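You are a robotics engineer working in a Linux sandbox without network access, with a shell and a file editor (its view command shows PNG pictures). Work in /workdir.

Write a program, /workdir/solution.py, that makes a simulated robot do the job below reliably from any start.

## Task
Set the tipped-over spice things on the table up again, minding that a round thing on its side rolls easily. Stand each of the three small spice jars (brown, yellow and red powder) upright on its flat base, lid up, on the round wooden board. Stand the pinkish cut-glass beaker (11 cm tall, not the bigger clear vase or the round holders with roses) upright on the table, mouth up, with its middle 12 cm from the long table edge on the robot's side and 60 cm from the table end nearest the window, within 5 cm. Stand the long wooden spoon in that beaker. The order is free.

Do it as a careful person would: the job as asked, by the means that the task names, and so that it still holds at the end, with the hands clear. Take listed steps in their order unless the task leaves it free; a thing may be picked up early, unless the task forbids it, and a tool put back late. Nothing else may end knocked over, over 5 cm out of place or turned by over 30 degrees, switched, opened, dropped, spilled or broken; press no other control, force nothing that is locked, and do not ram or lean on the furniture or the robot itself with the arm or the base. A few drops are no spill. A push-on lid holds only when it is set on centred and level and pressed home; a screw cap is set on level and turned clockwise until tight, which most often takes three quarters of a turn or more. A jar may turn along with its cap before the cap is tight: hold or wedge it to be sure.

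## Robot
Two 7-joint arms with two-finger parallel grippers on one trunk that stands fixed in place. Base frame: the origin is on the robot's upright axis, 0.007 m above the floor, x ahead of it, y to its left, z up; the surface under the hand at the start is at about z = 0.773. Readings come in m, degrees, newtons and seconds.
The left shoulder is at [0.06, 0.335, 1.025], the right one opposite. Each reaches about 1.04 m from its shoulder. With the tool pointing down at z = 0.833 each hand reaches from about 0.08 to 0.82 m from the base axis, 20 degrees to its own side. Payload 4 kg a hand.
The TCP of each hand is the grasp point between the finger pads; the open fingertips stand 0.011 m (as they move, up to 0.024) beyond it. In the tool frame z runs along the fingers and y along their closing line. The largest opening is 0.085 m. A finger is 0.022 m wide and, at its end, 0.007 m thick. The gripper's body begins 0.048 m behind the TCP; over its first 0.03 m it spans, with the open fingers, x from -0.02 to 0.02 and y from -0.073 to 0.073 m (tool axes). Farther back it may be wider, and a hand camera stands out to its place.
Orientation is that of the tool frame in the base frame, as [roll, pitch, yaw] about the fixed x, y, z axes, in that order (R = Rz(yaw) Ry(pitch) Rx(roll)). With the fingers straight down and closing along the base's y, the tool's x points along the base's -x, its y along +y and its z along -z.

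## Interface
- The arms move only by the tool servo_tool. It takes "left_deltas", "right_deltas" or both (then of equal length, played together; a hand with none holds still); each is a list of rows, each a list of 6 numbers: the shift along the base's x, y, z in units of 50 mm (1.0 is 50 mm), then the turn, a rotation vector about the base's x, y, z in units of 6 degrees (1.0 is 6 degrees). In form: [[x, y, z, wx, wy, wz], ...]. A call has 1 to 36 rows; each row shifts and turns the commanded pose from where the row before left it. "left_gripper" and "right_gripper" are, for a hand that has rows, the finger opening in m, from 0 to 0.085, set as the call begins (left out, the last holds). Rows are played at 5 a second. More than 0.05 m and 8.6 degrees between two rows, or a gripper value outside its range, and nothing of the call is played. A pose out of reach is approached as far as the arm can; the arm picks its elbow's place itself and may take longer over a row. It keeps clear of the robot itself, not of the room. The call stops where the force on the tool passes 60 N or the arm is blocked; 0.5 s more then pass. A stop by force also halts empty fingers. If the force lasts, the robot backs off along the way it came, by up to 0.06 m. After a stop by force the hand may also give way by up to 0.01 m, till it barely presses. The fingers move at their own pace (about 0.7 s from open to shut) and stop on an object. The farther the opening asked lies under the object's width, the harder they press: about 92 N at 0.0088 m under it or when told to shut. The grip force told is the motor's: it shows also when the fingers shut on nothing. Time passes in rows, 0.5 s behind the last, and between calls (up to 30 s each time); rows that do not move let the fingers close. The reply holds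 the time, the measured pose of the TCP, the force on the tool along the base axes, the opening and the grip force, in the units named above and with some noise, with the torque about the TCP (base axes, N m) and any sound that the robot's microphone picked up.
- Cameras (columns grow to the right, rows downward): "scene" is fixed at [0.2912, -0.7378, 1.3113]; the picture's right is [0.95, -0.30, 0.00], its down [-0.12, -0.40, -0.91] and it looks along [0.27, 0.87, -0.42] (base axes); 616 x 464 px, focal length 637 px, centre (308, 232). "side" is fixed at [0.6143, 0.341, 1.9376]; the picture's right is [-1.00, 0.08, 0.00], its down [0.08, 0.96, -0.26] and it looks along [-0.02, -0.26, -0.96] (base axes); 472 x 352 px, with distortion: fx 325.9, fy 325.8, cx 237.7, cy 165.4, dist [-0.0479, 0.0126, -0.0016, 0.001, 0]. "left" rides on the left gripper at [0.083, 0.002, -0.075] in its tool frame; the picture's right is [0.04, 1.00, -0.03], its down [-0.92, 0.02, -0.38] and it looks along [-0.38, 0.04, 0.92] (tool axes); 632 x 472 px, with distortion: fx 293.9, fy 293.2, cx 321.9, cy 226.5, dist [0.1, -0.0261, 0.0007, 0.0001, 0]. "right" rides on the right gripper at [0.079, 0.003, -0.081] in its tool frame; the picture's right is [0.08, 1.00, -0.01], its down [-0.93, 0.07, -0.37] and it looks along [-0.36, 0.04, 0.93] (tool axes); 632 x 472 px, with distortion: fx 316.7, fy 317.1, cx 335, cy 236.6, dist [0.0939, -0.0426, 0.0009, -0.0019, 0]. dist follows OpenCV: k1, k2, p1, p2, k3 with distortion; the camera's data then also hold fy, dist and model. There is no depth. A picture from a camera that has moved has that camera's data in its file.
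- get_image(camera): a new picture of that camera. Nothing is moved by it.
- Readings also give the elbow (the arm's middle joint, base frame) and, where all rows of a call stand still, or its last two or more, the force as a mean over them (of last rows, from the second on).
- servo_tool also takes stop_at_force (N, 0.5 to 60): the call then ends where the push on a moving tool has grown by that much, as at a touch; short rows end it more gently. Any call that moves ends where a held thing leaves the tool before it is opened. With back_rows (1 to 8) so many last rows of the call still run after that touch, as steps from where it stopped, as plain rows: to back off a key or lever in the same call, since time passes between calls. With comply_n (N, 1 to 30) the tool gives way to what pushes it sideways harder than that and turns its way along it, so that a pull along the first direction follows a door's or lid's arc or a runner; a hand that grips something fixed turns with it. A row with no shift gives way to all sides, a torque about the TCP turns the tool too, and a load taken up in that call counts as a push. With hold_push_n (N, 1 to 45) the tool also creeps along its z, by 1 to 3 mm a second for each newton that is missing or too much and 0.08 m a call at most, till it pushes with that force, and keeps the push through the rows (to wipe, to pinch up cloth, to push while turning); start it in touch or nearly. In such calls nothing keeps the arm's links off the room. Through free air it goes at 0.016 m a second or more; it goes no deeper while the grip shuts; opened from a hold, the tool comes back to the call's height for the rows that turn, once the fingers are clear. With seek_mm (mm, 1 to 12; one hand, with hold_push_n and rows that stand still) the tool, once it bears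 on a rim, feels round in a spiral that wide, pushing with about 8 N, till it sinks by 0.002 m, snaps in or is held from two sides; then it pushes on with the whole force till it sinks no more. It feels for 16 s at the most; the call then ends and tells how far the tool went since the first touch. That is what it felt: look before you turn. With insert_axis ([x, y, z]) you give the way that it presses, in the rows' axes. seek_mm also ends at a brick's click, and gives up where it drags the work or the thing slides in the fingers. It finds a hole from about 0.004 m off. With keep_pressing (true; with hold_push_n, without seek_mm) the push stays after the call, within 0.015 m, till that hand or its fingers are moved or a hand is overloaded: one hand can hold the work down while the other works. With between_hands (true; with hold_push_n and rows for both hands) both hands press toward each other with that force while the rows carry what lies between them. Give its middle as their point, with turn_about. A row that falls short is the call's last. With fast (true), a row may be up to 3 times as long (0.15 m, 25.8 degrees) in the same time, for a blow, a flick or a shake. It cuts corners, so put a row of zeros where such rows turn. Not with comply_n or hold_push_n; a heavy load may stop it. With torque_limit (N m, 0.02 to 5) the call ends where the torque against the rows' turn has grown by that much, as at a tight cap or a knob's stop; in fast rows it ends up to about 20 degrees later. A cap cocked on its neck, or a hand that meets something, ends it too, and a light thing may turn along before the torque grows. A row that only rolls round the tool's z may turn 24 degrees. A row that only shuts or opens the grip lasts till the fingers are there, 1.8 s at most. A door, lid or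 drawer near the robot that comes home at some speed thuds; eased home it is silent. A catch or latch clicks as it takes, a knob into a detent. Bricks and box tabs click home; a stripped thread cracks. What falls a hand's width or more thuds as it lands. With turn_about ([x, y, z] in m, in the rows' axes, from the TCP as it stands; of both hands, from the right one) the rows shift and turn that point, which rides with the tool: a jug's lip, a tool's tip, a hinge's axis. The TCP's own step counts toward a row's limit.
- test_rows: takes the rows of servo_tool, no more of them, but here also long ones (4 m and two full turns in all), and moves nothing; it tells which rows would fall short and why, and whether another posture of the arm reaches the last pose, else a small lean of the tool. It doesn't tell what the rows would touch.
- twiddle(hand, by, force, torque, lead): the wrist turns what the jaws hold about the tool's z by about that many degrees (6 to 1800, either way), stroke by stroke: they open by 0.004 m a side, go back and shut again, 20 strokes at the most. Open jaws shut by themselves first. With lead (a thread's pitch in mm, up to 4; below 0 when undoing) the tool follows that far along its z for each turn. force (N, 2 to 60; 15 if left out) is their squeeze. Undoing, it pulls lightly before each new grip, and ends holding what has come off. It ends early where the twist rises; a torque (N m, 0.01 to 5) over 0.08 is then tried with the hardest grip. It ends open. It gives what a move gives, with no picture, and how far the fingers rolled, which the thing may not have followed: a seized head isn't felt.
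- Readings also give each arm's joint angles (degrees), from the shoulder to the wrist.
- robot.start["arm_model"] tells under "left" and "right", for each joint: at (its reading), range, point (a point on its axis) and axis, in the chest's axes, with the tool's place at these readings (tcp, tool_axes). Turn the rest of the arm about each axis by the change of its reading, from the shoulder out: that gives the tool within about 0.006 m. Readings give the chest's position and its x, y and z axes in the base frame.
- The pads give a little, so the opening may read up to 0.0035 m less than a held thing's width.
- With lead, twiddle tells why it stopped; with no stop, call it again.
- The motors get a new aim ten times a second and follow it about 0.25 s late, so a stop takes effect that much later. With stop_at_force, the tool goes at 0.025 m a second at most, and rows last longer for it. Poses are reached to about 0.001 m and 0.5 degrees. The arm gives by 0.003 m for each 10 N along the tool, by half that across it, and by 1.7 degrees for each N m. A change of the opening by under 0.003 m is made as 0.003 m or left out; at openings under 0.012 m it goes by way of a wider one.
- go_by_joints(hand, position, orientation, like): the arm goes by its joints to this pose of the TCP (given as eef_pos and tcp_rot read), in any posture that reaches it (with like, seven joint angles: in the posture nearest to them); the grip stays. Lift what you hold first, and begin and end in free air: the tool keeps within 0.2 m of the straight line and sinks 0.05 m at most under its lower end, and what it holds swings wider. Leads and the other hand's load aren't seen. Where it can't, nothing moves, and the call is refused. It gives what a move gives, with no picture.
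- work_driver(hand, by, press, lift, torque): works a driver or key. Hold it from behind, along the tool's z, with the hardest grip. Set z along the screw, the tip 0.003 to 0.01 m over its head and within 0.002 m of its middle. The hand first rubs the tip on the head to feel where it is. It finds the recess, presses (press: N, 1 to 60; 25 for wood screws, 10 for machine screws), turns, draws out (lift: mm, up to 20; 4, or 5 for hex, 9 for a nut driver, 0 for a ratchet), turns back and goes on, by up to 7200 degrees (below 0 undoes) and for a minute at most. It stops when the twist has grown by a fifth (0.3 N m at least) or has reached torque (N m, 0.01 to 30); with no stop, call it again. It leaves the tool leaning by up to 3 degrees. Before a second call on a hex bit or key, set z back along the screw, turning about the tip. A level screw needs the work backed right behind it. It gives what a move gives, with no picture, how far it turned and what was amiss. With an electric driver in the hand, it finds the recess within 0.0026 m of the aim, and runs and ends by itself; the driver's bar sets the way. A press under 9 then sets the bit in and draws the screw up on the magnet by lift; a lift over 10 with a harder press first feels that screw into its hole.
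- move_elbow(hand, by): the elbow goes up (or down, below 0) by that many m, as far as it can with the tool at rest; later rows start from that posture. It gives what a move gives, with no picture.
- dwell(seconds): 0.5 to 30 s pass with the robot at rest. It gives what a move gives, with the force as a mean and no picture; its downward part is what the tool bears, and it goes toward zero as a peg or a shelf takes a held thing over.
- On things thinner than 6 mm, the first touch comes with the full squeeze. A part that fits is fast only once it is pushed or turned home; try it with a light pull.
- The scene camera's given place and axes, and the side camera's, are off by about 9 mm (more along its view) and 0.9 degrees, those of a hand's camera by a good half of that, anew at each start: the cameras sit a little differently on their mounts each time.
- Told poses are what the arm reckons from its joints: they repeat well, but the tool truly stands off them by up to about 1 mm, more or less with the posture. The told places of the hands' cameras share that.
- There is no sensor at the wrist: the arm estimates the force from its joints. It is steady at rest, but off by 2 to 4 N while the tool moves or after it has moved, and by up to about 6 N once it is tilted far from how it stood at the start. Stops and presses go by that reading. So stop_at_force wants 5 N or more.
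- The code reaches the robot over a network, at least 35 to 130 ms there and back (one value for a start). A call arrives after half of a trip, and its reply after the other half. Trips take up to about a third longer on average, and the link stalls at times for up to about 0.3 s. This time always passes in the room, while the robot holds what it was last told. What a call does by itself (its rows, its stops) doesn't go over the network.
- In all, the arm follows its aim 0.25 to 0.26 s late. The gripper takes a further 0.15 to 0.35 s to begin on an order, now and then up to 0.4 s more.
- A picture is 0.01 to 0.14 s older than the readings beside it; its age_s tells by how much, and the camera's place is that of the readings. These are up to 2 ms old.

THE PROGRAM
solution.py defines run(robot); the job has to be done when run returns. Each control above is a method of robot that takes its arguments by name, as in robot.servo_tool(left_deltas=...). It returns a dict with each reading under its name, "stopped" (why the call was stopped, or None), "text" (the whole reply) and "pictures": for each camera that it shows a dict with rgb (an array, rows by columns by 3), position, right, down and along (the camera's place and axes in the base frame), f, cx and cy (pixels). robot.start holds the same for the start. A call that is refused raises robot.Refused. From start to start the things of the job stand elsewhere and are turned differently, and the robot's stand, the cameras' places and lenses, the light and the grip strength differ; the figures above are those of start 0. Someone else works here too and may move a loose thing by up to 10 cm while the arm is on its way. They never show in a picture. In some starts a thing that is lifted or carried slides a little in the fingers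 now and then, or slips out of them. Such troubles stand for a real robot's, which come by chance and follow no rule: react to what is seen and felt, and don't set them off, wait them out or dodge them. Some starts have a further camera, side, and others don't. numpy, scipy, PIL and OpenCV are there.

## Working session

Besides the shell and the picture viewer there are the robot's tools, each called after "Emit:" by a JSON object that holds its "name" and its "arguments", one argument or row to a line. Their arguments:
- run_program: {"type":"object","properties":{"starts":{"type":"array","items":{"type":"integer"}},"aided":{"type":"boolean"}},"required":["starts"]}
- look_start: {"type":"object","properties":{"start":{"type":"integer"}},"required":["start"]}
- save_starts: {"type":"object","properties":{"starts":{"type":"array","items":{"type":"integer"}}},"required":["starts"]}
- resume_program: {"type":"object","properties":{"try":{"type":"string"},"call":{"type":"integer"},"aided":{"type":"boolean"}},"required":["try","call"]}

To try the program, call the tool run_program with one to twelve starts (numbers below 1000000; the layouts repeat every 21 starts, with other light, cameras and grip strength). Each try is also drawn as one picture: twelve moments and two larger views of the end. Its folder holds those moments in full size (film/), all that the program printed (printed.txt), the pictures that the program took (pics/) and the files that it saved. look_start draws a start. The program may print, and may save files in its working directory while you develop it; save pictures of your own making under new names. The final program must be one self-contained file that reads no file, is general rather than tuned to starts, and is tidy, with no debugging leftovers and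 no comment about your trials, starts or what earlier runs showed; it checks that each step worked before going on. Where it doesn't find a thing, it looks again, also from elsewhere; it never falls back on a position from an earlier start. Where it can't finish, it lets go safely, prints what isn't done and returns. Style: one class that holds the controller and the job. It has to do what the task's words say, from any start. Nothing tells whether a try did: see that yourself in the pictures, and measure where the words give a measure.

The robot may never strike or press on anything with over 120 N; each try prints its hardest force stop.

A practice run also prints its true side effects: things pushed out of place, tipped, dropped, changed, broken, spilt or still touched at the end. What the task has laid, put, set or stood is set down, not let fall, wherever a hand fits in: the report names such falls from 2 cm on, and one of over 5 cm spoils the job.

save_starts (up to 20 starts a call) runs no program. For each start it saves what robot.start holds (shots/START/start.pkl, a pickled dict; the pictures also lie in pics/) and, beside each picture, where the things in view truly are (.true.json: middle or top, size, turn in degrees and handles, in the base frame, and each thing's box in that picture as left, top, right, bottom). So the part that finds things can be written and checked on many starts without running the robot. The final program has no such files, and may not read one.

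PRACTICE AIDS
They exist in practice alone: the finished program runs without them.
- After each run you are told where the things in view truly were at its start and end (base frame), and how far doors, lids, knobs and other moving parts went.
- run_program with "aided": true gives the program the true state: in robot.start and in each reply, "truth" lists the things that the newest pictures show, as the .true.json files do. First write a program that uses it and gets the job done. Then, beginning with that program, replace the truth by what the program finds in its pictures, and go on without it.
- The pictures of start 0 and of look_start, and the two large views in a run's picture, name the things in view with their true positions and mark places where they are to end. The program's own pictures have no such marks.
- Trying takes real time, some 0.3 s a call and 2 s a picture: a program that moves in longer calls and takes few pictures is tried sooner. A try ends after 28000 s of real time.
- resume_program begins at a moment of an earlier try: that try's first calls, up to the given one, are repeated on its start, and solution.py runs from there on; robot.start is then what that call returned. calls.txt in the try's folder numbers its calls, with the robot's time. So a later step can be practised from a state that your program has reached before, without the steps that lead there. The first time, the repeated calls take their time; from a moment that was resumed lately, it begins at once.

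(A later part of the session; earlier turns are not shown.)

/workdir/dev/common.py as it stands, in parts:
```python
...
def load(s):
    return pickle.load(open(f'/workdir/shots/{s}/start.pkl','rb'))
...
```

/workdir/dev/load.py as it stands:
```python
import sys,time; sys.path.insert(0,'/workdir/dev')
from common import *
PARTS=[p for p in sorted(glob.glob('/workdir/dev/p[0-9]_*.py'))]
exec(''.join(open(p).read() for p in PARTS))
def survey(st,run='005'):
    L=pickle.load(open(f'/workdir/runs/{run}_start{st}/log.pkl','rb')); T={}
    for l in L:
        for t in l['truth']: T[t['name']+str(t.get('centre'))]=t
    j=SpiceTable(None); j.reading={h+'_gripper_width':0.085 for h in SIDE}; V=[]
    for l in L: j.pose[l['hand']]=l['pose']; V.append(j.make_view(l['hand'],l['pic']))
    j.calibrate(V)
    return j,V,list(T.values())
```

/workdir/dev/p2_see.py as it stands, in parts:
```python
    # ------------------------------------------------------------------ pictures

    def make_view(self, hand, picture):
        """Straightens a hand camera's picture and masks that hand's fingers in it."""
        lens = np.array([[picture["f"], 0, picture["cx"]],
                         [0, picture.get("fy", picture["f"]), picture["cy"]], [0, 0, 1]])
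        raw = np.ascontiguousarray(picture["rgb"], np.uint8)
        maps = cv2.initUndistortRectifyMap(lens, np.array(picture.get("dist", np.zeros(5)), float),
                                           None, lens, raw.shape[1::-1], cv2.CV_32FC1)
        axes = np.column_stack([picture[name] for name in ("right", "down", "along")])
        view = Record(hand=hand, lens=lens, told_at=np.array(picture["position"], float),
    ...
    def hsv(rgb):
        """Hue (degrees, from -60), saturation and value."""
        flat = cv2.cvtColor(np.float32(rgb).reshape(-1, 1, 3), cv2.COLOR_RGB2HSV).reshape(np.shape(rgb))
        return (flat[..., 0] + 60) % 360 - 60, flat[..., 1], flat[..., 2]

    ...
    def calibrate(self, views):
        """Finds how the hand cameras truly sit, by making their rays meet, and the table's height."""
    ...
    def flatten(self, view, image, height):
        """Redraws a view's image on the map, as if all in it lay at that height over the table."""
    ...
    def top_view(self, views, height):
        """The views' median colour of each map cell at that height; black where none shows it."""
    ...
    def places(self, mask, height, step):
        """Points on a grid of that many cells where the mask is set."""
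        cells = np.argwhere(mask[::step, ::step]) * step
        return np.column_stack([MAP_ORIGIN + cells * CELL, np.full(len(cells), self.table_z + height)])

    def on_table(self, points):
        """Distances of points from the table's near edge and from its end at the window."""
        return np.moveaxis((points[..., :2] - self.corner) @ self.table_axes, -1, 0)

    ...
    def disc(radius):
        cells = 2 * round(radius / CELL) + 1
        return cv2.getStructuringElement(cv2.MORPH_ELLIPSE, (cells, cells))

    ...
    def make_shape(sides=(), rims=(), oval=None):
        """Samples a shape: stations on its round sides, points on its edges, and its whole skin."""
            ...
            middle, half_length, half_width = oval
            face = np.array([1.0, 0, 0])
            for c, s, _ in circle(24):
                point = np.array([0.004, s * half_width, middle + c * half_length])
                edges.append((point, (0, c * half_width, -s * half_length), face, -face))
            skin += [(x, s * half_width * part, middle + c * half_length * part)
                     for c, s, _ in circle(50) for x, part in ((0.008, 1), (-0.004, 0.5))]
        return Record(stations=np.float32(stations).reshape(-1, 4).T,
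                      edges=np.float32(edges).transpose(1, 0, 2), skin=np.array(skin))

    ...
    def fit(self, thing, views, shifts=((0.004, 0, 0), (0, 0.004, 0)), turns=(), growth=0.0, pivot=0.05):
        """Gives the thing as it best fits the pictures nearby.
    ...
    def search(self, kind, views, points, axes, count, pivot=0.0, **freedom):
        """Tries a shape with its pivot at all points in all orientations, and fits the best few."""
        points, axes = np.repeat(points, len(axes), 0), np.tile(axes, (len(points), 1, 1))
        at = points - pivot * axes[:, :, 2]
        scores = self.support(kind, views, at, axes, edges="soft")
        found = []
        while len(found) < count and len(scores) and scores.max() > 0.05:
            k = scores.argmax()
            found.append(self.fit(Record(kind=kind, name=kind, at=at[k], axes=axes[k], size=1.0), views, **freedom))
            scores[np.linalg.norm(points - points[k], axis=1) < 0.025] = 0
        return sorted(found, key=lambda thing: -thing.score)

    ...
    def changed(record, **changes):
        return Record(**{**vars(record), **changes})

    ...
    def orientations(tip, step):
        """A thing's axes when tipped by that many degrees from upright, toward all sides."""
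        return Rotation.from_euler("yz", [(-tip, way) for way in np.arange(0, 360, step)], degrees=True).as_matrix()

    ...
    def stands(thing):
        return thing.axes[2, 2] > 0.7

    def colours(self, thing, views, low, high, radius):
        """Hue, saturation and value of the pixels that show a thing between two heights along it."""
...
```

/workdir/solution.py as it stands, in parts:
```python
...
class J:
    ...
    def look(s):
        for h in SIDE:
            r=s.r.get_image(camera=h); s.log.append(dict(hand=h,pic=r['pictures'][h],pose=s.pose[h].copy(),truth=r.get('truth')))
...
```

View /workdir/dev/m.png

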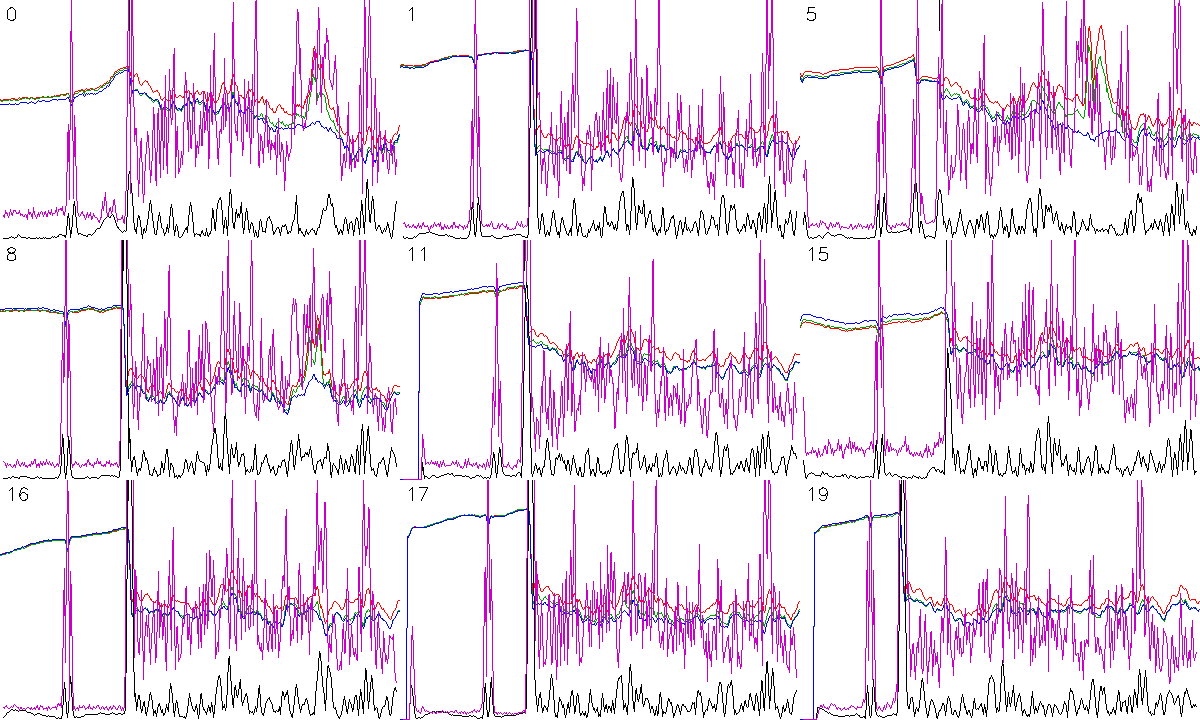

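```bash
cd /workdir && for s in 0 1 5 3; do head -5 runs/005_start$s/dbg.txt | cut -c1-260; echo; done; python - <<'EOF'
import sys; sys.path.insert(0,'dev')
from common import *
for s in range(23):
    d=load(s); print(s,d['left_eef_pos'],np.round(d['left_joint angles']).astype(int),d['right_eef_pos'],np.round(d['right_joint angles']).astype(int))
EOF
```

```text
4.8 None [] [([-38.0, 11.0, 6.3, 94.8, -41.4, 86.1, 121.6], [0.1208, 0.3839, 1.4378]), ([-14.0, 12.2, 36.2, 95.4, -45.9, 90.9, 126.7], [0.1479, -0.3588, 1.4349])]
6.8 None [] [([-21.7, 31.3, 3.5, 59.8, -38.6, 86.4, 86.6], [0.2619, 0.416, 1.3841]), ([-6.9, 32.7, 32.9, 61.0, -53.8, 93.9, 93.6], [0.288, -0.364, 1.3769])]
9.9 None [] [([29.3, 19.8, 16.8, 70.8, -3.5, 61.5, -4.1], [0.1879, 0.2639, 1.42]), ([50.6, 24.5, 53.6, 71.5, -24.5, 65.0, 10.2], [0.1798, -0.197, 1.4061])]
12.9 None [] [([45.9, -15.3, -4.3, 112.9, 33.4, 59.2, -62.1], [-0.0141, 0.4138, 1.43]), ([87.6, -18.4, 23.6, 114.0, 46.1, 69.1, -75.5], [0.06, -0.4599, 1.4249])]
15.6 None [] [([64.2, -28.6, 63.9, 97.7, 25.8, 69.3, 9.3], [-0.0181, 0.5111, 1.3971]), ([87.8, -50.9, 49.8, 97.5, 53.7, 92.0, -18.5], [0.0549, -0.6528, 1.2939])]

4.8 None [] [([-69.7, 13.8, -33.2, 93.9, -34.4, 80.2, 114.9], [0.0877, 0.423, 1.4341]), ([-11.5, 12.6, 39.7, 95.5, -46.5, 91.6, 127.3], [0.152, -0.356, 1.4351])]
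6.9 None [] [([-37.2, 34.4, -28.7, 58.6, -19.9, 80.9, 75.7], [0.2431, 0.4771, 1.374]), ([-5.6, 33.3, 35.9, 61.2, -55.6, 94.9, 94.5], [0.292, -0.3589, 1.375])]
10.1 None [] [([11.6, 20.5, -10.3, 69.2, 9.4, 62.8, -12.5], [0.2041, 0.3061, 1.4189]), ([52.7, 25.9, 58.4, 71.0, -27.6, 66.7, 12.1], [0.1811, -0.1849, 1.4011])]
13.6 None [] [([20.0, -16.5, -21.7, 112.9, 24.7, 54.0, -52.0], [-0.0519, 0.377, 1.428]), ([94.9, -19.4, 28.0, 113.8, 48.1, 71.7, -78.2], [0.0781, -0.4661, 1.423])]
16.4 None [] [([37.6, -12.0, 60.8, 97.7, -0.1, 64.3, 34.5], [-0.0, 0.3869, 1.4379]), ([91.4, -54.2, 46.5, 97.9, 57.3, 96.6, -22.0], [0.076, -0.668, 1.2751])]

4.8 None [] [([-91.1, 24.4, -69.0, 93.0, -19.1, 73.1, 100.0], [0.0469, 0.4979, 1.41]), ([-12.2, 12.5, 38.7, 95.5, -46.4, 91.4, 127.2], [0.151, -0.3571, 1.4349])]
6.8 None [] [([-45.4, 39.0, -50.0, 58.3, -4.7, 78.8, 67.0], [0.2381, 0.521, 1.3552]), ([-5.7, 33.3, 35.6, 60.8, -55.1, 94.9, 94.6], [0.2921, -0.3601, 1.3741])]
9.9 None [] [([2.0, 21.7, -25.8, 69.6, 17.8, 63.0, -18.2], [0.2129, 0.331, 1.4171]), ([52.4, 25.3, 57.2, 71.6, -26.8, 65.6, 11.9], [0.179, -0.189, 1.403])]
13.3 None [] [([3.4, -18.5, -31.7, 112.0, 16.2, 52.3, -42.8], [-0.0761, 0.3439, 1.423]), ([94.1, -19.0, 27.5, 113.8, 48.0, 71.4, -78.1], [0.0761, -0.463, 1.4239])]
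16.0 None [] [([15.1, -6.9, 45.4, 97.8, -9.1, 64.4, 43.1], [0.017, 0.3489, 1.4429]), ([91.5, -54.3, 46.6, 97.5, 57.1, 96.7, -21.8], [0.0761, -0.669, 1.2739])]

3.0 None [('right hand out of reach, approached as far as the arm can', 'row 12 (row 12: joint 6, 7 at its end (1 is at the shoulder); short by 0.004 m and 6.0 degrees)')] [([1.6, -2.5, 18.8, 96.5, -24.8, 79.9, 130.9], [0.044, 0.3359, 1.4451]), ([33.0, 38.0, 1
3.8 None [('right hand out of reach, approached as far as the arm can', 'row 1 (row 1: joint 6, 7 at its end (1 is at the shoulder); short by 0.022 m and 6.0 degrees)')] [([0.5, 1.3, 20.0, 93.4, -27.2, 80.6, 127.9], [0.072, 0.3362, 1.445]), ([33.1, 38.0, 111.9
4.7 None [('right hand out of reach, approached as far as the arm can', 'row 1 (row 1: joint 6, 7 at its end (1 is at the shoulder); short by 0.019 m and 6.0 degrees)')] [([2.0, 1.6, 18.8, 93.0, -26.6, 78.2, 119.5], [0.0739, 0.335, 1.445]), ([33.3, 38.0, 112.2
5.6 None [('right hand out of reach, approached as far as the arm can', 'row 1 (row 1: joint 6, 7 at its end (1 is at the shoulder); short by 0.011 m and 5.0 degrees)')] [([3.2, -0.4, 17.5, 95.0, -25.1, 75.3, 112.4], [0.0591, 0.3359, 1.4459]), ([33.7, 38.1, 11
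6.5 None [('right hand out of reach, approached as far as the arm can', 'row 1 (row 1: joint 6, 7 at its end (1 is at the shoulder); short by 0.006 m and 5.0 degrees)')] [([2.7, -0.8, 18.0, 94.9, -23.9, 75.3, 107.8], [0.0571, 0.336, 1.4462]), ([33.4, 38.7, 113

0 [0.415, 0.1988, 1.1274] [ -1  10 -26  81   4  89 155] [0.3573, -0.1189, 1.1963] [ 31   8  -5  70   1 102 144]
1 [0.3989, 0.2281, 1.1087] [-32  12 -60  88  10  86 152] [0.3419, -0.157, 1.1769] [ 31   3  -1  80   0  98 149]
2 [0.3458, 0.1478, 1.1711] [ 29   4  -4  80   0  97 148] [0.332, -0.1766, 1.1773] [ 27   0  -2  82   0  98 151]
3 [0.3596, 0.1102, 1.1889] [ 29   9  -8  71   1 101 142] [0.4213, -0.3435, 1.1503] [  61   21   93   82  -21   98 -151]
4 [0.4435, 0.1187, 1.1054] [  9  20 -30  74  10  89 143] [0.4121, -0.2046, 1.1005] [-14  12 -42  86   8  85 152]
5 [0.4001, 0.2262, 1.1389] [-40  20 -80  82  20  94 142] [0.3595, -0.1118, 1.1711] [ 34   8  -3  75   0  97 144]
6 [0.4253, 0.1744, 1.113] [-12  17 -48  80  12  89 145] [0.3468, -0.1458, 1.2017] [ 31   5  -1  73   0 102 147]
7 [0.4307, 0.1607, 1.1478] [  9  14 -21  72   5  94 151] [0.4143, -0.1979, 1.134] [-13  13 -43  80   8  91 151]
8 [0.4289, 0.1681, 1.1469] [  0  15 -33  73   8  94 149] [0.3476, -0.1433, 1.1827] [ 32   4   0  77   0  99 147]
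9 [0.3688, 0.0768, 1.1617] [ 41  12   3  72  -1  96 141] [0.4193, -0.1887, 1.1104] [-19  17 -56  82  14  88 144]
10 [0.3679, 0.079, 1.147] [ 32  12 -10  75   2  94 139] [0.3753, -0.2661, 1.1392] [121 -30  70  90  29 100 132]
11 [0.4437, 0.1203, 1.0868] [ 10  19 -27  78   9  85 144] [0.3861, -0.2491, 1.1551] [124 -25  77  85  25 100 136]
12 [0.4485, 0.0983, 1.1206] [ 16  21 -23  69   8  92 142] [0.3214, -0.1961, 1.1991] [ 27  -2   0  80   0 102 153]
13 [0.3597, 0.1097, 1.1773] [ 26   9 -13  73   2  98 142] [0.3787, -0.2612, 1.1741] [116 -18  80  83  18 100 147]
14 [0.3999, 0.2277, 1.0988] [-42  24 -86  89  24  89 136] [0.4432, -0.1225, 1.0735] [  9  20 -28  80   9  83 143]
15 [0.4127, 0.2025, 1.1385] [ -8  11 -34  80   6  92 154] [0.4197, -0.1876, 1.1276] [-12  14 -45  79  10  90 149]
16 [0.417, 0.194, 1.0955] [  0  11 -25  86   5  84 154] [0.3445, -0.1503, 1.1856] [ 32   4   0  77   0  99 148]
17 [0.3647, 0.0938, 1.1453] [ 32  10  -8  77   1  93 141] [0.4132, -0.2008, 1.1127] [-24  16 -59  84  14  88 146]
18 [0.3547, 0.1242, 1.1892] [ 34   7  -1  73   0 100 145] [0.4065, -0.2153, 1.1289] [-23  12 -52  83   9  90 152]
19 [0.3694, 0.073, 1.1538] [ 39  12  -1  73   0  95 140] [0.3436, -0.1531, 1.1813] [ 30   3  -2  78   0  98 148]
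20 [0.4174, 0.1929, 1.118] [ -7  12 -36  82   7  88 152] [0.3443, -0.1515, 1.192] [ 31   4   0  76   0 100 148]
21 [0.4242, 0.1769, 1.1292] [ -6  14 -39  78   9  91 149] [0.3597, -0.1095, 1.178] [ 35   8  -1  73   0  98 144]
22 [0.3428, 0.1549, 1.1724] [ 25   3  -7  80   0  97 148] [0.3568, -0.118, 1.1658] [ 30   7  -6  77   1  96 144]
```

```bash
cd /workdir && cat > dev/p0_head.py <<'EOF'
"""Stands the spice jars on the board, the beaker at its place and the spoon in the beaker.

The job runs in rounds. Each round looks the table over with both hand cameras, finds the
things by their outlines, and moves one thing that is not yet as it should be. The next
round's look is the check of that step.

A hand's pose is (x, y, z, lean_x, lean_y, spin) in metres and degrees: the fingers lean from
straight down toward the base's x and y, and the spin counts whole turns of the wrist.
A thing's frame has its origin in its foot (the spoon's: the tip of its bowl) and z along it.
"""
import itertools
from types import SimpleNamespace as Record

import cv2
import numpy as np
from scipy import ndimage
from scipy.optimize import least_squares
from scipy.spatial.transform import Rotation

# The task's measures for the beaker.
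FROM_EDGE, FROM_END, WELL_PLACED = 0.12, 0.60, 0.03
MOST_ROUNDS = 20

# The robot.
SIDE = {"left": 1, "right": -1}
SHOULDER = np.array([0.06, 0.335, 1.025])
UPPER_ARM, FOREARM, WRIST_TO_TCP = 0.42, 0.314, 0.31
WIDE = 0.085
UP = np.array([0.0, 0.0, 1.0])
RISE = np.array([0.0, 0.0, 1.0, 0.0, 0.0, 0.0])
STAND_OFF = 0.085
TOUCH = 8.0

# The hand behind its fingers, as boxes in the tool's frame: knuckles, body, camera, its bracket, wrist.
HAND_BOXES = (((-0.020, 0.020), (-0.066, 0.066), (-0.095, -0.042)),
              ((-0.052, 0.040), (-0.040, 0.040), (-0.150, -0.080)),
              ((0.060, 0.107), (-0.018, 0.018), (-0.118, -0.073)),
              ((0.035, 0.082), (-0.046, 0.046), (-0.172, -0.138)),
              ((-0.047, 0.047), (-0.047, 0.047), (-0.340, -0.150)))

# Poses from which the left hand looks at the table; the right one mirrors them.
# A hand rests at the first, with its joints at about these angles.
STATIONS = np.array([
    (0.45, 0.42, 1.12, 22, -35, -70),
    (0.64, 0.38, 1.13, 18, -32, -60),
    (0.64, 0.16, 1.15, 28, -5, -10),
    (0.42, 0.17, 1.15, 35, -6, -10),
    (0.46, 0.54, 1.15, 22, 4, 0),
])
REST_POSTURE = np.array([-43.0, 11.0, 0.0, 95.0, -40.0, 85.0, 121.0])

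# The map of the table: rows along x, columns along y; obstacles are kept grown by each of the margins.
CELL = 0.002
MAP_ORIGIN = np.array([0.22, -1.0])
MAP_SHAPE = (440, 900)
MARGINS = (0.0, 0.004, 0.008, 0.014, 0.024)
TIGHTNESS = (10.0, 3.0, 1.2, 0.5, 0.3)

# Nominal shapes: sides as lines of (height, radius), rims as (height, radius, way of facing),
# and a flat oval as (height of its middle, half length, half width).
SHAPES = {
    "jar": dict(sides=[[(0.004, 0.0218), (0.070, 0.0218)], [(0.086, 0.0198), (0.102, 0.0198)]],
                rims=[(0.103, 0.019, 1), (0.001, 0.020, -1)]),
    "beaker": dict(sides=[[(0.003, 0.0327), (0.018, 0.0373), (0.036, 0.0394), (0.056, 0.0404),
                           (0.072, 0.0399), (0.092, 0.0378), (0.108, 0.0353)]],
                   rims=[(0.1105, 0.0348, 1), (0.002, 0.0317, -1)]),
    "spoon": dict(sides=[[(0.088, 0.0052), (0.292, 0.0063)]], oval=(0.042, 0.042, 0.024)),
    "handle": dict(sides=[[(0.125, 0.0054), (0.285, 0.0063)]]),
    "cup": dict(sides=[[(0.050, 0.0365), (0.092, 0.039)]], rims=[(0.094, 0.039, 1)]),
    "bowl": dict(rims=[(0.085, 0.087, 1)]),
    "board": dict(rims=[(0.023, 0.160, 1)]),
}
JAR_RADIUS, LID_MIDDLE = 0.0215, 0.094
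BEAKER_RADIUS, BEAKER_HEIGHT, BEAKER_FLOOR = 0.040, 0.111, 0.010
HANDLE_RADIUS, SPOON_LEAN = 0.006, 13
BOARD_RADIUS, BOARD_HEIGHT = 0.160, 0.024

# How things are taken: heights along the thing, slants of the fingers toward its foot (the best
# of each first), openings for the approach, and the opening that holds it.
GRIPS = {
    "jar": Record(heights=(0.066,), slants=(45, 35, 55, 25, 70, 15), openings=(0.066, 0.054), shut=0.037),
    "beaker": Record(heights=(0.101,), slants=(65, 55, 75, 45), openings=(WIDE,), shut=0.065),
    "spoon": Record(heights=(0.17, 0.20, 0.23), slants=(8, 0, 18), openings=(0.036,), shut=0.004),
}


class SpiceTable:
    """The controller and the job. A step that goes wrong raises RuntimeError; the next round looks anew."""

    def __init__(self, robot):
        self.robot = robot
        self.random = np.random.default_rng(0)
        self.shapes = {kind: self.make_shape(**shape) for kind, shape in SHAPES.items()}
        self.cells = MAP_ORIGIN + CELL * np.moveaxis(np.indices(MAP_SHAPE), 0, -1)
        self.seat = {hand: np.zeros(6) for hand in SIDE}
        self.white = {hand: np.ones(3, np.float32) for hand in SIDE}
        self.pose = {}
        self.reading = None
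        self.table_z = self.table_axes = self.corner = None
        self.scene = self.relief = None
        self.doubt = 0

EOF
cat > dev/p1_move.py <<'EOF'
    # ------------------------------------------------------------------ moving

    @staticmethod
    def axes_of(pose):
        """The tool's axes, as columns, for one pose or many."""
        pose = np.asarray(pose, float)
        lean = Rotation.from_rotvec(pose[..., 3:] @ [[0, -1, 0], [1, 0, 0], [0, 0, 0]], degrees=True)
        return (lean * Rotation.from_rotvec(pose[..., 5:] * UP, degrees=True)).as_matrix() * [1, -1, -1]

    def pose_of(self, at, axes, spin=0.0):
        """The pose, or poses, with this TCP and these axes, within half a turn of the given spin."""
        fingers = axes[..., 2]
        aside = np.linalg.norm(fingers[..., :2], axis=-1, keepdims=True) + 1e-12
        pose = np.zeros(fingers.shape[:-1] + (6,))
        pose[..., :3] = at
        pose[..., 3:5] = fingers[..., :2] / aside * np.degrees(np.arctan2(aside, -fingers[..., 2:]))
        x = np.einsum("...ij,...i->...j", self.axes_of(pose), axes[..., 0])
        pose[..., 5] = spin + (np.degrees(np.arctan2(-x[..., 1], x[..., 0])) - spin + 180) % 360 - 180
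        return pose

    def backed(self, pose, by):
        """A pose drawn back along its fingers."""
        return np.concatenate([pose[..., :3] - by * self.axes_of(pose)[..., 2], pose[..., 3:]], -1)

    @staticmethod
    def mirrored(hand, pose):
        return pose * np.where([0, 1, 0, 0, 1, 1], SIDE[hand], 1)

    @staticmethod
    def finger_reach(opening):
        """How far the fingertips stand beyond the TCP."""
        return np.interp(opening, (0.01, 0.03, 0.045, 0.06, 0.075, WIDE), (0.024, 0.0232, 0.0217, 0.019, 0.015, 0.011))

    def read(self, reply, ways):
        """Takes in a reply. The spin's whole turns are those of the nearest pose on the hand's way."""
        self.reading = reply
        for hand, way in ways.items():
            at = np.array(reply[hand + "_eef_pos"])
            axes = Rotation.from_euler("xyz", reply[hand + "_tcp_rot"], degrees=True).as_matrix()
            off = np.linalg.norm(way[:, :3] - at, axis=1) + np.linalg.norm(self.axes_of(way) - axes, axis=(1, 2))
            self.pose[hand] = self.pose_of(at, axes, way[off.argmin(), 5])

    def steps(self, hand, poses, shift, turn):
        """Cuts a hand's way through these poses into steps; shift is one limit or one for each leg."""
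        way = [self.pose[hand]]
        for pose, most in zip(poses, np.broadcast_to(shift, len(poses))):
            change = pose - way[-1]
            count = max(np.linalg.norm(change[:3]) / most, (np.hypot(*change[3:5]) + abs(change[5])) / turn)
            way += list(np.linspace(way[-1], pose, int(count) + 2)[1:])
        return np.array(way)

    def rows(self, way):
        axes = Rotation.from_matrix(self.axes_of(way))
        turns = (axes[1:] * axes[:-1].inv()).as_rotvec(degrees=True)
        return np.hstack([np.diff(way[:, :3], axis=0) / 0.05, turns / 6]).tolist()

    def drive(self, goals, shift=0.04, **options):
        """Moves hands through lists of poses. Tells whether they got there without being stopped."""
        ways = {hand: self.steps(hand, poses, shift, 8) for hand, poses in goals.items()}
        count = max(len(way) for way in ways.values()) + 2
        for first in range(0, count - 1, 36):
            part = {hand: np.pad(way, ((0, count - len(way)), (0, 0)), "edge")[first:first + 37]
                    for hand, way in ways.items()}
            reply = self.robot.servo_tool(**{hand + "_deltas": self.rows(way) for hand, way in part.items()},
                                          **options)
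            self.read(reply, part)
            if any("out of reach" in name for name in reply):
                raise RuntimeError("the arm fell short of a pose")
            if reply["stopped"]:
                return False
        return True

    def move(self, goals, **options):
        if not self.drive(goals, **options):
            raise RuntimeError(f"the arm was stopped: {self.reading['stopped']}")

    def set_fingers(self, hand, opening):
        reply = self.robot.servo_tool(**{hand + "_deltas": [[0] * 6] * 5, hand + "_gripper": float(opening)})
        self.read(reply, {hand: self.pose[hand][None]})

    def holds(self, hand):
        return self.reading[hand + "_grasp_force"] > 6 and self.reading[hand + "_gripper_width"] > 0.006

    def can_follow(self, hand, poses):
        try:
            reply = self.robot.test_rows(**{hand + "_deltas": self.rows(self.steps(hand, poses, 0.5, 40))})
        except self.robot.Refused:
            return False
        return "every row is in reach" in reply

    def rest(self, hand):
        """Brings an empty hand up and back to its resting place, in its usual posture."""
        home = self.mirrored(hand, STATIONS[0])
        way = [home]
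        if self.relief is not None:
            way = self.overhead(self.pose[hand], home)
        try:
            self.move({hand: way}, **{hand + "_gripper": WIDE})
        except RuntimeError as trouble:
            print(f"The {hand} arm goes to rest by its joints, since {trouble}.")
        if abs(self.reading[hand + "_joint angles"] - REST_POSTURE).max() > 20:
            turn = Rotation.from_matrix(self.axes_of(home)).as_euler("xyz", degrees=True)
            self.read(self.robot.go_by_joints(hand=hand, position=home[:3].tolist(), orientation=turn.tolist(),
                                              like=REST_POSTURE.tolist()), {hand: home[None]})

EOF
python - <<'EOF'
import re
p='/workdir/dev/p2_see.py'; s=open(p).read()
s=s.replace("edges=np.float32(edges).transpose(1, 0, 2)","edges=np.float32(edges).reshape(-1, 4, 3).transpose(1, 0, 2)")
s=s.replace("Record(kind=kind, name=kind, at=at[k]","Record(kind=kind, at=at[k]")
s=s.replace('''    def make_view(self, hand, picture):''','''    def look(self):
        """Takes a picture with each hand's camera."""
        return [self.make_view(hand, self.robot.get_image(camera=hand)["pictures"][hand]) for hand in SIDE]

    def make_view(self, hand, picture):''')
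open(p,'w').write(s)
EOF
cat > dev/p3_find.py <<'EOF'

    # ------------------------------------------------------------------ finding things

    def find_corner(self, top):
        """Finds the table's near edge by its darkness, and its end on the robot's right by the wood's grain."""
        tones = np.dstack([np.log(top.mean(2) + 0.05), np.float32(top.max(2) > 0)])

        def sample(ahead, along, frame):
            points = np.stack(np.meshgrid(ahead, along, indexing="ij"), -1) @ frame.T
            found = cv2.remap(tones, np.float32((points - MAP_ORIGIN)[..., ::-1] / CELL), None, cv2.INTER_LINEAR)
            return np.ma.masked_array(found[..., 0], found[..., 1] < 0.999)

        ahead = np.arange(0.25, 0.62, CELL)
        frames = Rotation.from_euler("z", np.arange(-16, 16, 0.25), degrees=True).as_matrix()[:, :2, :2]
        strips = (sample(ahead, np.arange(-0.6, 0.6, 0.015), frame) for frame in frames)
        darkening = np.array([(strip[:-4] - strip[4:]).clip(-0.5, 0.5).filled(0).mean(1) for strip in strips])
        turn, k = np.unravel_index(darkening.argmax(), darkening.shape)
        frame, near = frames[turn], ahead[k + 2]

        along = np.arange(-1.0, -0.2, CELL)
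        strip = sample(near + 0.02 + CELL * np.arange(90), along, frame).reshape(-1, 3, len(along)).mean(1)
        grain = np.ma.log(np.ma.median(abs(strip[:, :-6] + strip[:, 6:] - 2 * strip[:, 3:-3]), 0) + 0.003)
        along, grain = along[6:][~np.ma.getmaskarray(grain)], grain.compressed()
        before = np.arange(1, len(grain))
        split = (np.cumsum(grain.mean() - grain)[:-1] / np.sqrt(before * before[::-1])).argmax() + 1
        if darkening.max() > 0.15 and grain[split:].mean() - grain[:split].mean() > 0.4:
            self.table_axes, self.corner = frame, frame @ (near, along[split])

    def find_board(self, views):
        """Finds the round board and the glass bowl on it."""
        hue, saturation, value = self.hsv(self.top_view(views, BOARD_HEIGHT))
        wood = np.float32((hue > 5) & (hue < 38) & (saturation > 0.4) & (value > 0.25))
        cover = cv2.filter2D(wood, -1, np.float32(self.disc(BOARD_RADIUS)), borderType=cv2.BORDER_CONSTANT)
        boards = self.search("board", views, self.places(cover > 0.93 * cover.max(), 0, 2), [np.eye(3)], 1,
                             growth=0.03)
        if not boards or boards[0].score < 0.15:
            raise RuntimeError("the board was not found")
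        middle = np.linalg.norm(self.cells - boards[0].at[:2], axis=2) < 0.12
        bowls = self.search("bowl", views, self.places(middle, BOARD_HEIGHT, 2), [np.eye(3)], 3,
                            shifts=0.004 * np.eye(3), growth=0.04)
        return boards[0], bowls[:1]

    def find_jars(self, views, board):
        """Finds the jars, lying or standing, on the table or on the board, by their lids."""
        lids = []
        for view in views:
            hue, saturation, value = self.hsv(view.colour)
            lid = (hue > 14) & (hue < 70) & (saturation > 0.33) & (value > 0.52)
            lids.append(np.dstack([lid * view.free, view.free]))
        from_board = np.linalg.norm(self.cells - board.at[:2], axis=2) - BOARD_RADIUS * board.size
        inside = self.on_table(self.cells)[0] > -0.05
        found = []
        for floor, region in ((0, inside & (from_board > 0.005)), (BOARD_HEIGHT, from_board < 0.03)):
            for lying in (True, False):
                height = floor + (JAR_RADIUS if lying else LID_MIDDLE)
                votes = cv2.blur(sum(self.flatten(view, lid, height) for view, lid in zip(views, lids)), (5, 5))
                points = self.places(region & (votes[..., 0] > 0.5 * votes[..., 1] + 0.3), height, 3)
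                if lying:
                    found += self.search("jar", views, points, self.orientations(90, 10), 2 if floor else 7,
                                         LID_MIDDLE, turns=[0.08 * UP])
                else:
                    found += self.search("jar", views, points, [np.eye(3)], 5, LID_MIDDLE,
                                         shifts=np.diag([0.003, 0.003, 0.002]))
        jars = []
        for jar in sorted(found, key=lambda jar: -jar.score):
            hue, saturation, value = self.colours(jar, views, 0.090, 0.099, 0.015)
            coloured = (hue > 10) & (hue < 70) & (saturation > 0.3) & (value > 0.35)
            if jar.score > 0.52 and coloured.mean() > 0.3 and all(self.gap(jar, other) > 0.03 for other in jars):
                jars.append(jar)
        return jars[:3]

    @staticmethod
    def gap(vessel, other):
        """The least distance between the axes of two jars or glasses."""
        a, b = (thing.at + np.linspace(0.015, 0.088, 8)[:, None] * thing.axes[:, 2] for thing in (vessel, other))
        return np.linalg.norm(a[:, None] - b, axis=2).min()

    def is_pinkish(self, beaker, views):
        hue, saturation, value = self.colours(beaker, views, 0.02, 0.08, 0.028)
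        return np.mean((hue < 25) & (saturation < 0.35) & (value > 0.2)) > 0.4

    def find_glasses(self, views, board, jars):
        """Finds the beaker, and the tumblers, mugs and tins that must not be knocked."""
        from_edge = self.on_table(self.cells)[0]
        near = (from_edge > 0.01) & (from_edge < 0.45) & (np.linalg.norm(self.cells - board.at[:2], axis=2) > 0.18)
        points = self.places(near, 0, 4)

        def first_true(guesses):
            return next((guess for guess in guesses if guess.score > 0.5 and self.is_pinkish(guess, views)), None)

        beaker = first_true(self.search("beaker", views, points, [np.eye(3)], 5, growth=0.025))
        beaker = beaker or first_true(self.search("beaker", views, self.places(near, BEAKER_RADIUS, 6),
                                                  self.orientations(90, 15), 5, 0.055, turns=[0.1 * UP], growth=0.02))
        cups = self.search("cup", views, points, [np.eye(3)], 10, shifts=0.004 * np.eye(3), growth=0.04)
        known = jars + [beaker] * bool(beaker)
        return beaker, [cup for cup in cups if cup.score > (0.22 if self.on_table(cup.at)[0] < 0.22 else 0.42)
                        and all(self.gap(cup, thing) > 0.04 for thing in known)]

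    def is_wooden(self, spoon, views):
        hue, saturation, value = self.colours(spoon, views, 0.13, 0.28, 0.002)
        return np.mean((hue > 10) & (hue < 55) & (saturation > 0.15) & (value > 0.3)) > 0.5

    def find_spoon(self, views, beaker):
        """Finds the spoon: by its handle if it stands in the beaker, else by its pale bowl."""
        if beaker and self.stands(beaker):
            offsets = np.array(list(itertools.product(np.arange(-0.024, 0.025, 0.008), repeat=2)))
            points = beaker.at + np.column_stack([offsets, np.full(len(offsets), BEAKER_HEIGHT)])
            leans = np.vstack([self.orientations(tip, 150 / tip) for tip in range(3, 36, 3)])
            for handle in self.search("handle", views, points, leans, 2, 0.105, turns=0.02 * np.eye(3)[:2]):
                if handle.score > 0.45 and self.is_wooden(handle, views):
                    return self.changed(handle, kind="spoon")
        hue, saturation, value = self.hsv(self.top_view(views, 0.01))
        pale = np.float32((hue > 15) & (hue < 50) & (saturation > 0.18) & (saturation < 0.55) & (value > 0.48))
        from_edge = self.on_table(self.cells)[0]
        bowls = (cv2.blur(pale, (15, 15)) > 0.8) & (from_edge > -0.1) & (from_edge < 0.45)
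        spoons = self.search("spoon", views, self.places(bowls, HANDLE_RADIUS, 4), self.orientations(90, 3), 3,
                             0.042, turns=[0.02 * UP], growth=0.02)
        return next((spoon for spoon in spoons if spoon.score > 0.5 and self.is_wooden(spoon, views)), None)

    def find_clutter(self, top, board, things):
        """Heights assumed for whatever else shows on the table: dishes are low, all the rest may be tall."""
        from_edge, from_end = self.on_table(self.cells)
        _, saturation, value = self.hsv(cv2.blur(top, (3, 3)))
        front = np.ma.masked_array(value, (from_edge < 0.01) | (from_edge > 0.2) | (value == 0))
        bare = ndimage.median_filter(np.ma.median(front, 0).filled(1), 125)
        odd = np.uint8(((value > 1.6 * bare) | (saturation > 0.55)) & (from_edge > 0.01) & (from_end > 0.01))
        known = np.uint8(sum(self.height_of(thing) for thing in things + [board]) > 0)
        odd = cv2.morphologyEx(odd * (1 - cv2.dilate(known, self.disc(0.016))), cv2.MORPH_OPEN, self.disc(0.004))
        blobs, count = ndimage.label(odd)
        middles = np.array(ndimage.mean(from_edge, blobs, np.arange(count + 1)))
        heights = odd * np.where(middles[blobs] < 0.18, 0.12, 0.028)
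        behind = (from_edge > self.on_table(board.at)[0] - 0.03) & (known == 0)
        return np.float32(np.where(behind, 0.2, heights))

    def tour(self):
        """Takes pictures from all stations; after a doubtful round, from somewhat different ones."""
        views = []
        for station in STATIONS:
            station = station + min(self.doubt, 2) * self.random.uniform(-1, 1, 6) * (0.02, 0.01, 0, 3, 3, 6)
            if self.relief is not None:
                station[2] = max(station[2], self.table_z + self.relief[0].max() + 0.08)
            self.move({hand: [self.mirrored(hand, station)] for hand in SIDE})
            views += self.look()
        self.move({hand: [self.mirrored(hand, STATIONS[0])] for hand in SIDE})
        return views

    def understand(self, views):
        """Finds the table and everything that matters on it."""
        top = self.top_view(views, 0)
        if self.corner is None:
            self.find_corner(top)
        if self.corner is None:
            raise RuntimeError("the table's corner was not found")
        board, bowls = self.find_board(views)
        jars = self.find_jars(views, board)
        beaker, cups = self.find_glasses(views, board, jars)
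        spoon = self.find_spoon(views, beaker)
        things = [thing for thing in jars + [beaker, spoon] + bowls if thing]
        self.scene = Record(board=board, jars=jars, beaker=beaker, spoon=spoon, things=things + cups,
                            clutter=self.find_clutter(top, board, things))
        self.map_obstacles(self.scene.things)
EOF
cat > dev/p4_plan.py <<'EOF'

    # ------------------------------------------------------------------ free space

    def height_of(self, thing):
        """A map of how high a thing reaches over the table; vessels count as closed."""
        points = thing.at + thing.size * self.shapes[thing.kind].skin @ thing.axes.T
        cells = np.clip(np.int32(np.rint((points[:, :2] - MAP_ORIGIN) / CELL)), 0, np.subtract(MAP_SHAPE, 1))
        heights = np.zeros(MAP_SHAPE, np.float32)
        if self.stands(thing) and thing.kind != "spoon":
            outline = cv2.convexHull(np.int32(cells[:, ::-1]).copy())
            return cv2.fillConvexPoly(heights, outline, points[:, 2].max() - self.table_z)
        np.maximum.at(heights, tuple(cells.T), points[:, 2] - self.table_z)
        return cv2.morphologyEx(heights, cv2.MORPH_CLOSE, self.disc(0.012))

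    def map_obstacles(self, things):
        """Sets the relief that the hand and its load have to stay above, once for each margin."""
        board = self.height_of(self.scene.board)
        heights = np.max([self.scene.clutter] + [self.height_of(thing) for thing in things], 0)
        self.relief = np.array([cv2.dilate(np.maximum(board, heights + margin * np.float32(heights > 0)),
                                           self.disc(margin)) for margin in MARGINS])

    def hand_points(self, opening):
        """Points on the hand's surface, in the tool's frame."""
        half, tip = opening / 2, self.finger_reach(opening)
        finger = (((-0.011, 0.011), (half, half + 0.008), (tip - 0.018, tip)),
                  ((-0.011, 0.011), (half, half + 0.014), (tip - 0.040, tip - 0.018)),
                  ((-0.018, 0.018), (half, half + 0.029), (tip - 0.062, tip - 0.040)))
        parts = []
        for box in finger + HAND_BOXES:
            spacing = 0.008 if box in finger else 0.02
            points = np.array(list(itertools.product(*(np.linspace(a, b, int((b - a) / spacing) + 2) for a, b in box))))
            points = points[(points[..., None] == np.array(box)).any((1, 2))]
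            parts += [points, points * (1, -1, 1)] if box in finger else [points]
        return np.vstack(parts)

    def headroom(self, at, axes, points, margin=slice(None)):
        """How far these points of the tool's frame stay over the relief; the hand's body wants more room."""
        placed = points @ axes.T + at
        cells = np.clip(np.int32((placed[:, :2] - MAP_ORIGIN) / CELL + 0.5), 0, np.subtract(MAP_SHAPE, 1))
        heights = placed[:, 2] - self.table_z - 0.01 * (points[:, 2] < -0.06)
        return (heights - self.relief[margin, cells[:, 0], cells[:, 1]]).min(-1)

    def overhead(self, start, end):
        """A way for an empty hand: straight up, across well over everything, and straight down."""
        way, points = np.linspace(start, end, 21), self.hand_points(WIDE)
        lowest = [pose[2] - self.headroom(pose[:3], axes, points, -1) for pose, axes in zip(way, self.axes_of(way))]
        height = max(max(lowest) + 0.03, self.table_z + 0.21)
        return [pose + RISE * max(height - pose[2], 0) for pose in (start, end)] + [end]

    def low_way(self, start, end, points):
        """Ways for a loaded hand from over one pose to over another, round obstacles; the lowest first."""
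        part = np.linspace(0, 1, 29)
        bends = [np.zeros(3)] + [far * way for far in (0.035, 0.07, 0.12) for way in self.orientations(0, 45)[:, :, 0]]
        ways = []
        for bend, turning in itertools.product(bends, ((0.05, 0.95), (0.05, 0.65), (0.35, 0.95))):
            way = start + part[:, None] * (end - start)
            way[:, 3:] = start[3:] + np.interp(part, turning, (0, 1))[:, None] * (end - start)[3:]
            way[:, :3] += np.sin(np.pi * part)[:, None] * bend
            axes = self.axes_of(way)
            from_ends = np.minimum(*(np.linalg.norm(way[:, :2] - pose[:2], axis=1) for pose in (start, end)))
            margins = np.digitize(from_ends, (0.008, 0.02, 0.04))
            needed = np.array([pose[2] + 0.018 - self.headroom(pose[:3], turn, points, margin)
                               for pose, turn, margin in zip(way, axes, margins)])
            needed = ndimage.maximum_filter1d(needed, 3)
            way[:, 2] = np.minimum(np.maximum.accumulate(needed), np.maximum.accumulate(needed[::-1])[::-1])
            ways.append((way[:, 2].mean() + way[:, 2].max() + 0.15 * np.linalg.norm(bend) - 0.02 * np.ptp(turning), way))
        return [way for _, way in sorted(ways, key=lambda pair: pair[0])]

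    # ------------------------------------------------------------------ planning

    def grasps(self, thing):
        """The ways to take a thing, as the tool's place and axes in the thing's frame; the hand is toward its x."""
        grip = GRIPS[thing.kind]
        radius = {"jar": JAR_RADIUS, "beaker": BEAKER_RADIUS, "spoon": HANDLE_RADIUS}[thing.kind]
        for (i, height), (j, slant), (k, opening), camera in itertools.product(
                enumerate(grip.heights), enumerate(np.radians(grip.slants)), enumerate(grip.openings), (1, -1)):
            fingers, closing = -np.array([np.cos(slant), 0, np.sin(slant)]), np.array([0, camera, 0])
            drop = self.finger_reach(grip.shut + 0.005) * np.cos(slant) + 0.011 * np.sin(slant)
            out = 0 if self.stands(thing) else max(drop - 0.85 * radius, 0)
            yield Record(at=np.array([out, 0, height * thing.size]), opening=opening, shut=grip.shut * thing.size,
                         axes=np.column_stack([np.cross(closing, fingers), closing, fingers]),
                         cost=0.4 * i + 0.25 * j + 0.8 * k + 2.0 * min(self.doubt, 3) * self.random.random())

    def reach_for(self, hand, grasp, at, axes):
        """The hand's poses for a grasp of a thing at many poses, and how hard each is for the arm."""
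        tool, tcp = axes @ grasp.axes, at + axes @ grasp.at
        shoulder = SHOULDER * (1, SIDE[hand], 1)
        strain = np.zeros(len(tool))
        for back in (STAND_OFF, 0):
            wrist = tcp - (WRIST_TO_TCP + back) * tool[:, :, 2]
            x, y, z = (wrist - shoulder).T
            far, heading = np.sqrt(x * x + y * y + z * z), np.arctan2(y, x)
            poses = self.pose_of(tcp, tool, np.degrees(heading))
            pitch = np.arcsin(z / far) - np.arccos(np.clip((far ** 2 + FOREARM ** 2 - UPPER_ARM ** 2)
                                                           / (2 * far * FOREARM), -1, 1))
            forearm = np.column_stack([np.cos(pitch) * np.cos(heading), np.cos(pitch) * np.sin(heading), np.sin(pitch)])
            bend = np.degrees(np.arccos(np.clip((forearm * tool[:, :, 2]).sum(1), -1, 1)))
            for value, easy, limit in ((far, 0.60, 0.70), (far, 0.36, 0.27), (bend, 80, 115), (bend, 20, -15),
                                       (abs(poses[:, 5] - np.degrees(heading)), 120, 190),
                                       (SIDE[hand] * wrist[:, 1], 0.05, -0.15),
                                       (np.hypot(wrist[:, 0], wrist[:, 1]), 0.30, 0.20)):
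                part = np.maximum((value - easy) / (limit - easy), 0)
                strain += np.where(part < 1, 1.5 * part ** 2, np.inf)
        return poses, strain

    def best_pose(self, hand, grasp, points, options):
        """Of a thing's optional poses (places, axes, costs), the one that suits the hand best: cost, pose, number."""
        at, axes, costs = options
        poses, strain = self.reach_for(hand, grasp, at, axes)
        costs = costs + strain + 0.5 * min(self.doubt, 3) * self.random.random(len(poses))
        best = (np.inf, None, None)
        for k in np.argsort(costs):
            if costs[k] >= best[0]:
                break
            room = self.headroom(poses[k, :3], axes[k] @ grasp.axes, points)
            cost = costs[k] + (room < 0) @ TIGHTNESS + 100 * max(-room[0], 0)
            if cost < best[0]:
                best = (cost, poses[k], k)
        return best

    @staticmethod
    def options(places, costs, axes):
        """All pairs of a place and an orientation."""
        return np.repeat(places, len(axes), 0), np.tile(axes, (len(places), 1, 1)), np.repeat(costs, len(axes))

    def plans(self, thing, make_goals, extra=0.0):
        """For each hand and grasp, the best plan to move a thing to one of its goals."""
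        self.map_obstacles([other for other in self.scene.things if other is not thing])
        goals = make_goals(thing)
        starts = self.options([thing.at], [0.0], self.orientations(0, 15) if self.stands(thing) else [thing.axes])
        plans = []
        for grasp in self.grasps(thing) if len(goals[0]) else ():
            points = self.hand_points(grasp.opening)
            swept = np.vstack([points - back * UP for back in (0, STAND_OFF / 2, STAND_OFF)])
            for hand in SIDE:
                take_cost, take, i = self.best_pose(hand, grasp, swept, starts)
                put_cost, put, k = self.best_pose(hand, grasp, swept, goals)
                if take_cost + put_cost < np.inf:
                    plans.append(Record(hand=hand, grasp=grasp, take=take, put=put, relief=self.relief, found=thing,
                                        thing=self.changed(thing, axes=starts[1][i]),
                                        goal=self.changed(thing, at=goals[0][k], axes=goals[1][k]),
                                        cost=extra + grasp.cost + take_cost + put_cost + abs(put - take)[5] / 400))
        return plans

    def elbow_room(self, points, floor):
        """The distance from points to the nearest obstacle that reaches over that height."""
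        room = CELL * ndimage.distance_transform_edt(self.relief[0] < floor + 0.005)
        return ndimage.map_coordinates(room, np.moveaxis((points[..., :2] - MAP_ORIGIN) / CELL, -1, 0), order=1)

    def jar_goals(self, jar):
        """Free places as far in on the board as the bowl allows, spread so that three jars fit."""
        board = self.scene.board
        angles, radii = np.arange(-90, 111, 10), np.arange(0.09, BOARD_RADIUS * board.size - 0.036, 0.002)
        outward = Rotation.from_euler("z", -angles, degrees=True).apply(np.r_[-self.table_axes[:, 0], 0])
        spots = np.r_[board.at[:2], self.table_z + BOARD_HEIGHT] + radii[:, None, None] * outward
        free = self.elbow_room(spots, BOARD_HEIGHT) > JAR_RADIUS + 0.015
        usable = np.flatnonzero(free.any(0))
        inmost = free.argmax(0)[usable]
        spots = spots[inmost, usable]
        costs = (30 * (radii[inmost] - radii[0]) + 6 * np.linalg.norm(spots - jar.at, axis=1)
                 + 0.04 * abs(angles[usable, None] - (-40, 10, 60)).min(1))
        return self.options(spots, costs, self.orientations(0, 15))

    def beaker_place(self):
        return np.r_[self.corner + self.table_axes @ (FROM_EDGE, FROM_END), self.table_z]

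    def beaker_goals(self, _):
        shifts = np.vstack([np.zeros(3), 0.7 * WELL_PLACED * self.orientations(0, 45)[:, :, 0]])
        spots = self.beaker_place() + shifts
        lack = np.maximum(BEAKER_RADIUS + 0.01 - self.elbow_room(spots, 0), 0)
        return self.options(spots, 150 * np.linalg.norm(shifts, axis=1) + 700 * lack, self.orientations(0, 15))

    def spoon_goals(self, _):
        """The spoon's tip on the beaker's floor, its handle leaning away from the hand."""
        axes = self.orientations(SPOON_LEAN, 10)
        return self.scene.beaker.at + BEAKER_FLOOR * UP + 0.003 * axes[:, :, 0], axes, np.zeros(len(axes))

    def side_goals(self, thing):
        """Free places on the table's front strip for a thing that is in the way."""
        from_edge, from_end = self.on_table(self.cells)
        region = (from_edge > 0.06) & (from_edge < 0.2) & (from_end > 0.15) & (abs(self.cells[..., 1]) < 0.6)
        turns = self.orientations(0, 30) @ thing.axes
        at, axes, _ = self.options(self.places(region, thing.at[2] - self.table_z, 15), 0.0, turns)
        length = thing.size * self.shapes[thing.kind].skin[:, 2].max()
        spine = at + np.linspace(0, length, 8)[:, None, None] * axes[:, :, 2]
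        room = np.minimum(self.elbow_room(spine, 0), np.linalg.norm((spine - self.beaker_place())[..., :2], axis=2) - 0.04)
        room = np.where(self.on_table(spine)[0] > 0.04, room, 0).min(0)
        costs = 3 * np.linalg.norm(at - thing.at, axis=1) + 30 * np.maximum(0.14 - room, 0)
        return at[room > 0.055], axes[room > 0.055], costs[room > 0.055]

    def choose(self, jars, beaker_placed):
        """The cheapest plan that the arm can follow: jars first, then the beaker, then the spoon."""
        beaker, spoon = self.scene.beaker, self.scene.spoon
        spoon_lies = spoon and not self.stands(spoon)
        plans, targets = [], []
        if jars:
            targets = [jar.at for jar in jars]
            for jar in jars:
                plans += self.plans(jar, self.jar_goals)
        elif beaker and not beaker_placed:
            targets = [self.beaker_place()]
            plans = self.plans(beaker, self.beaker_goals)
        elif beaker and spoon_lies:
            plans = self.plans(spoon, self.spoon_goals)
        if targets and min([plan.cost for plan in plans], default=np.inf) > TIGHTNESS[0]:
            for thing in [spoon] * bool(spoon_lies) + [beaker] * bool(jars and beaker):
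                footprint = self.cells[self.height_of(thing) > 0]
                if np.linalg.norm(footprint[:, None] - np.array(targets)[:, :2], axis=2).min() < 0.11:
                    plans += self.plans(thing, self.side_goals, 3.0)
        for plan in sorted(plans, key=lambda plan: plan.cost)[:25]:
            self.relief = plan.relief
            ready = self.backed(plan.take, STAND_OFF)
            taking = self.overhead(self.pose[plan.hand], ready) + [plan.take]
            if self.can_follow(plan.hand, taking):
                for way in self.carrying_ways(plan, plan.take)[:3]:
                    if self.can_follow(plan.hand, [*taking, *way[::4], plan.put, self.backed(plan.put, STAND_OFF)]):
                        return plan
        raise RuntimeError("no way was found to move what is left")

    def carrying_ways(self, plan, start):
        load = (plan.thing.size * self.shapes[plan.thing.kind].skin[::3] - plan.grasp.at) @ plan.grasp.axes
        return self.low_way(start, plan.put, np.vstack([self.hand_points(plan.grasp.shut + 0.006), load]))
EOF
cat > dev/p5_job.py <<'EOF'

    # ------------------------------------------------------------------ handling

    def refit(self, thing, views, pivot):
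        """Finds a thing on the table again in fresh views; it has to be about where it was."""
        turns = [] if self.stands(thing) else [UP * (0.015 if thing.kind == "spoon" else 0.04)]
        found = self.fit(thing, views, turns=turns, pivot=pivot)
        if found.score < 0.55 * thing.score or np.linalg.norm(found.at - thing.at) > 0.012:
            raise RuntimeError(f"the {thing.kind} is no longer where it was")
        return found

    def take(self, plan):
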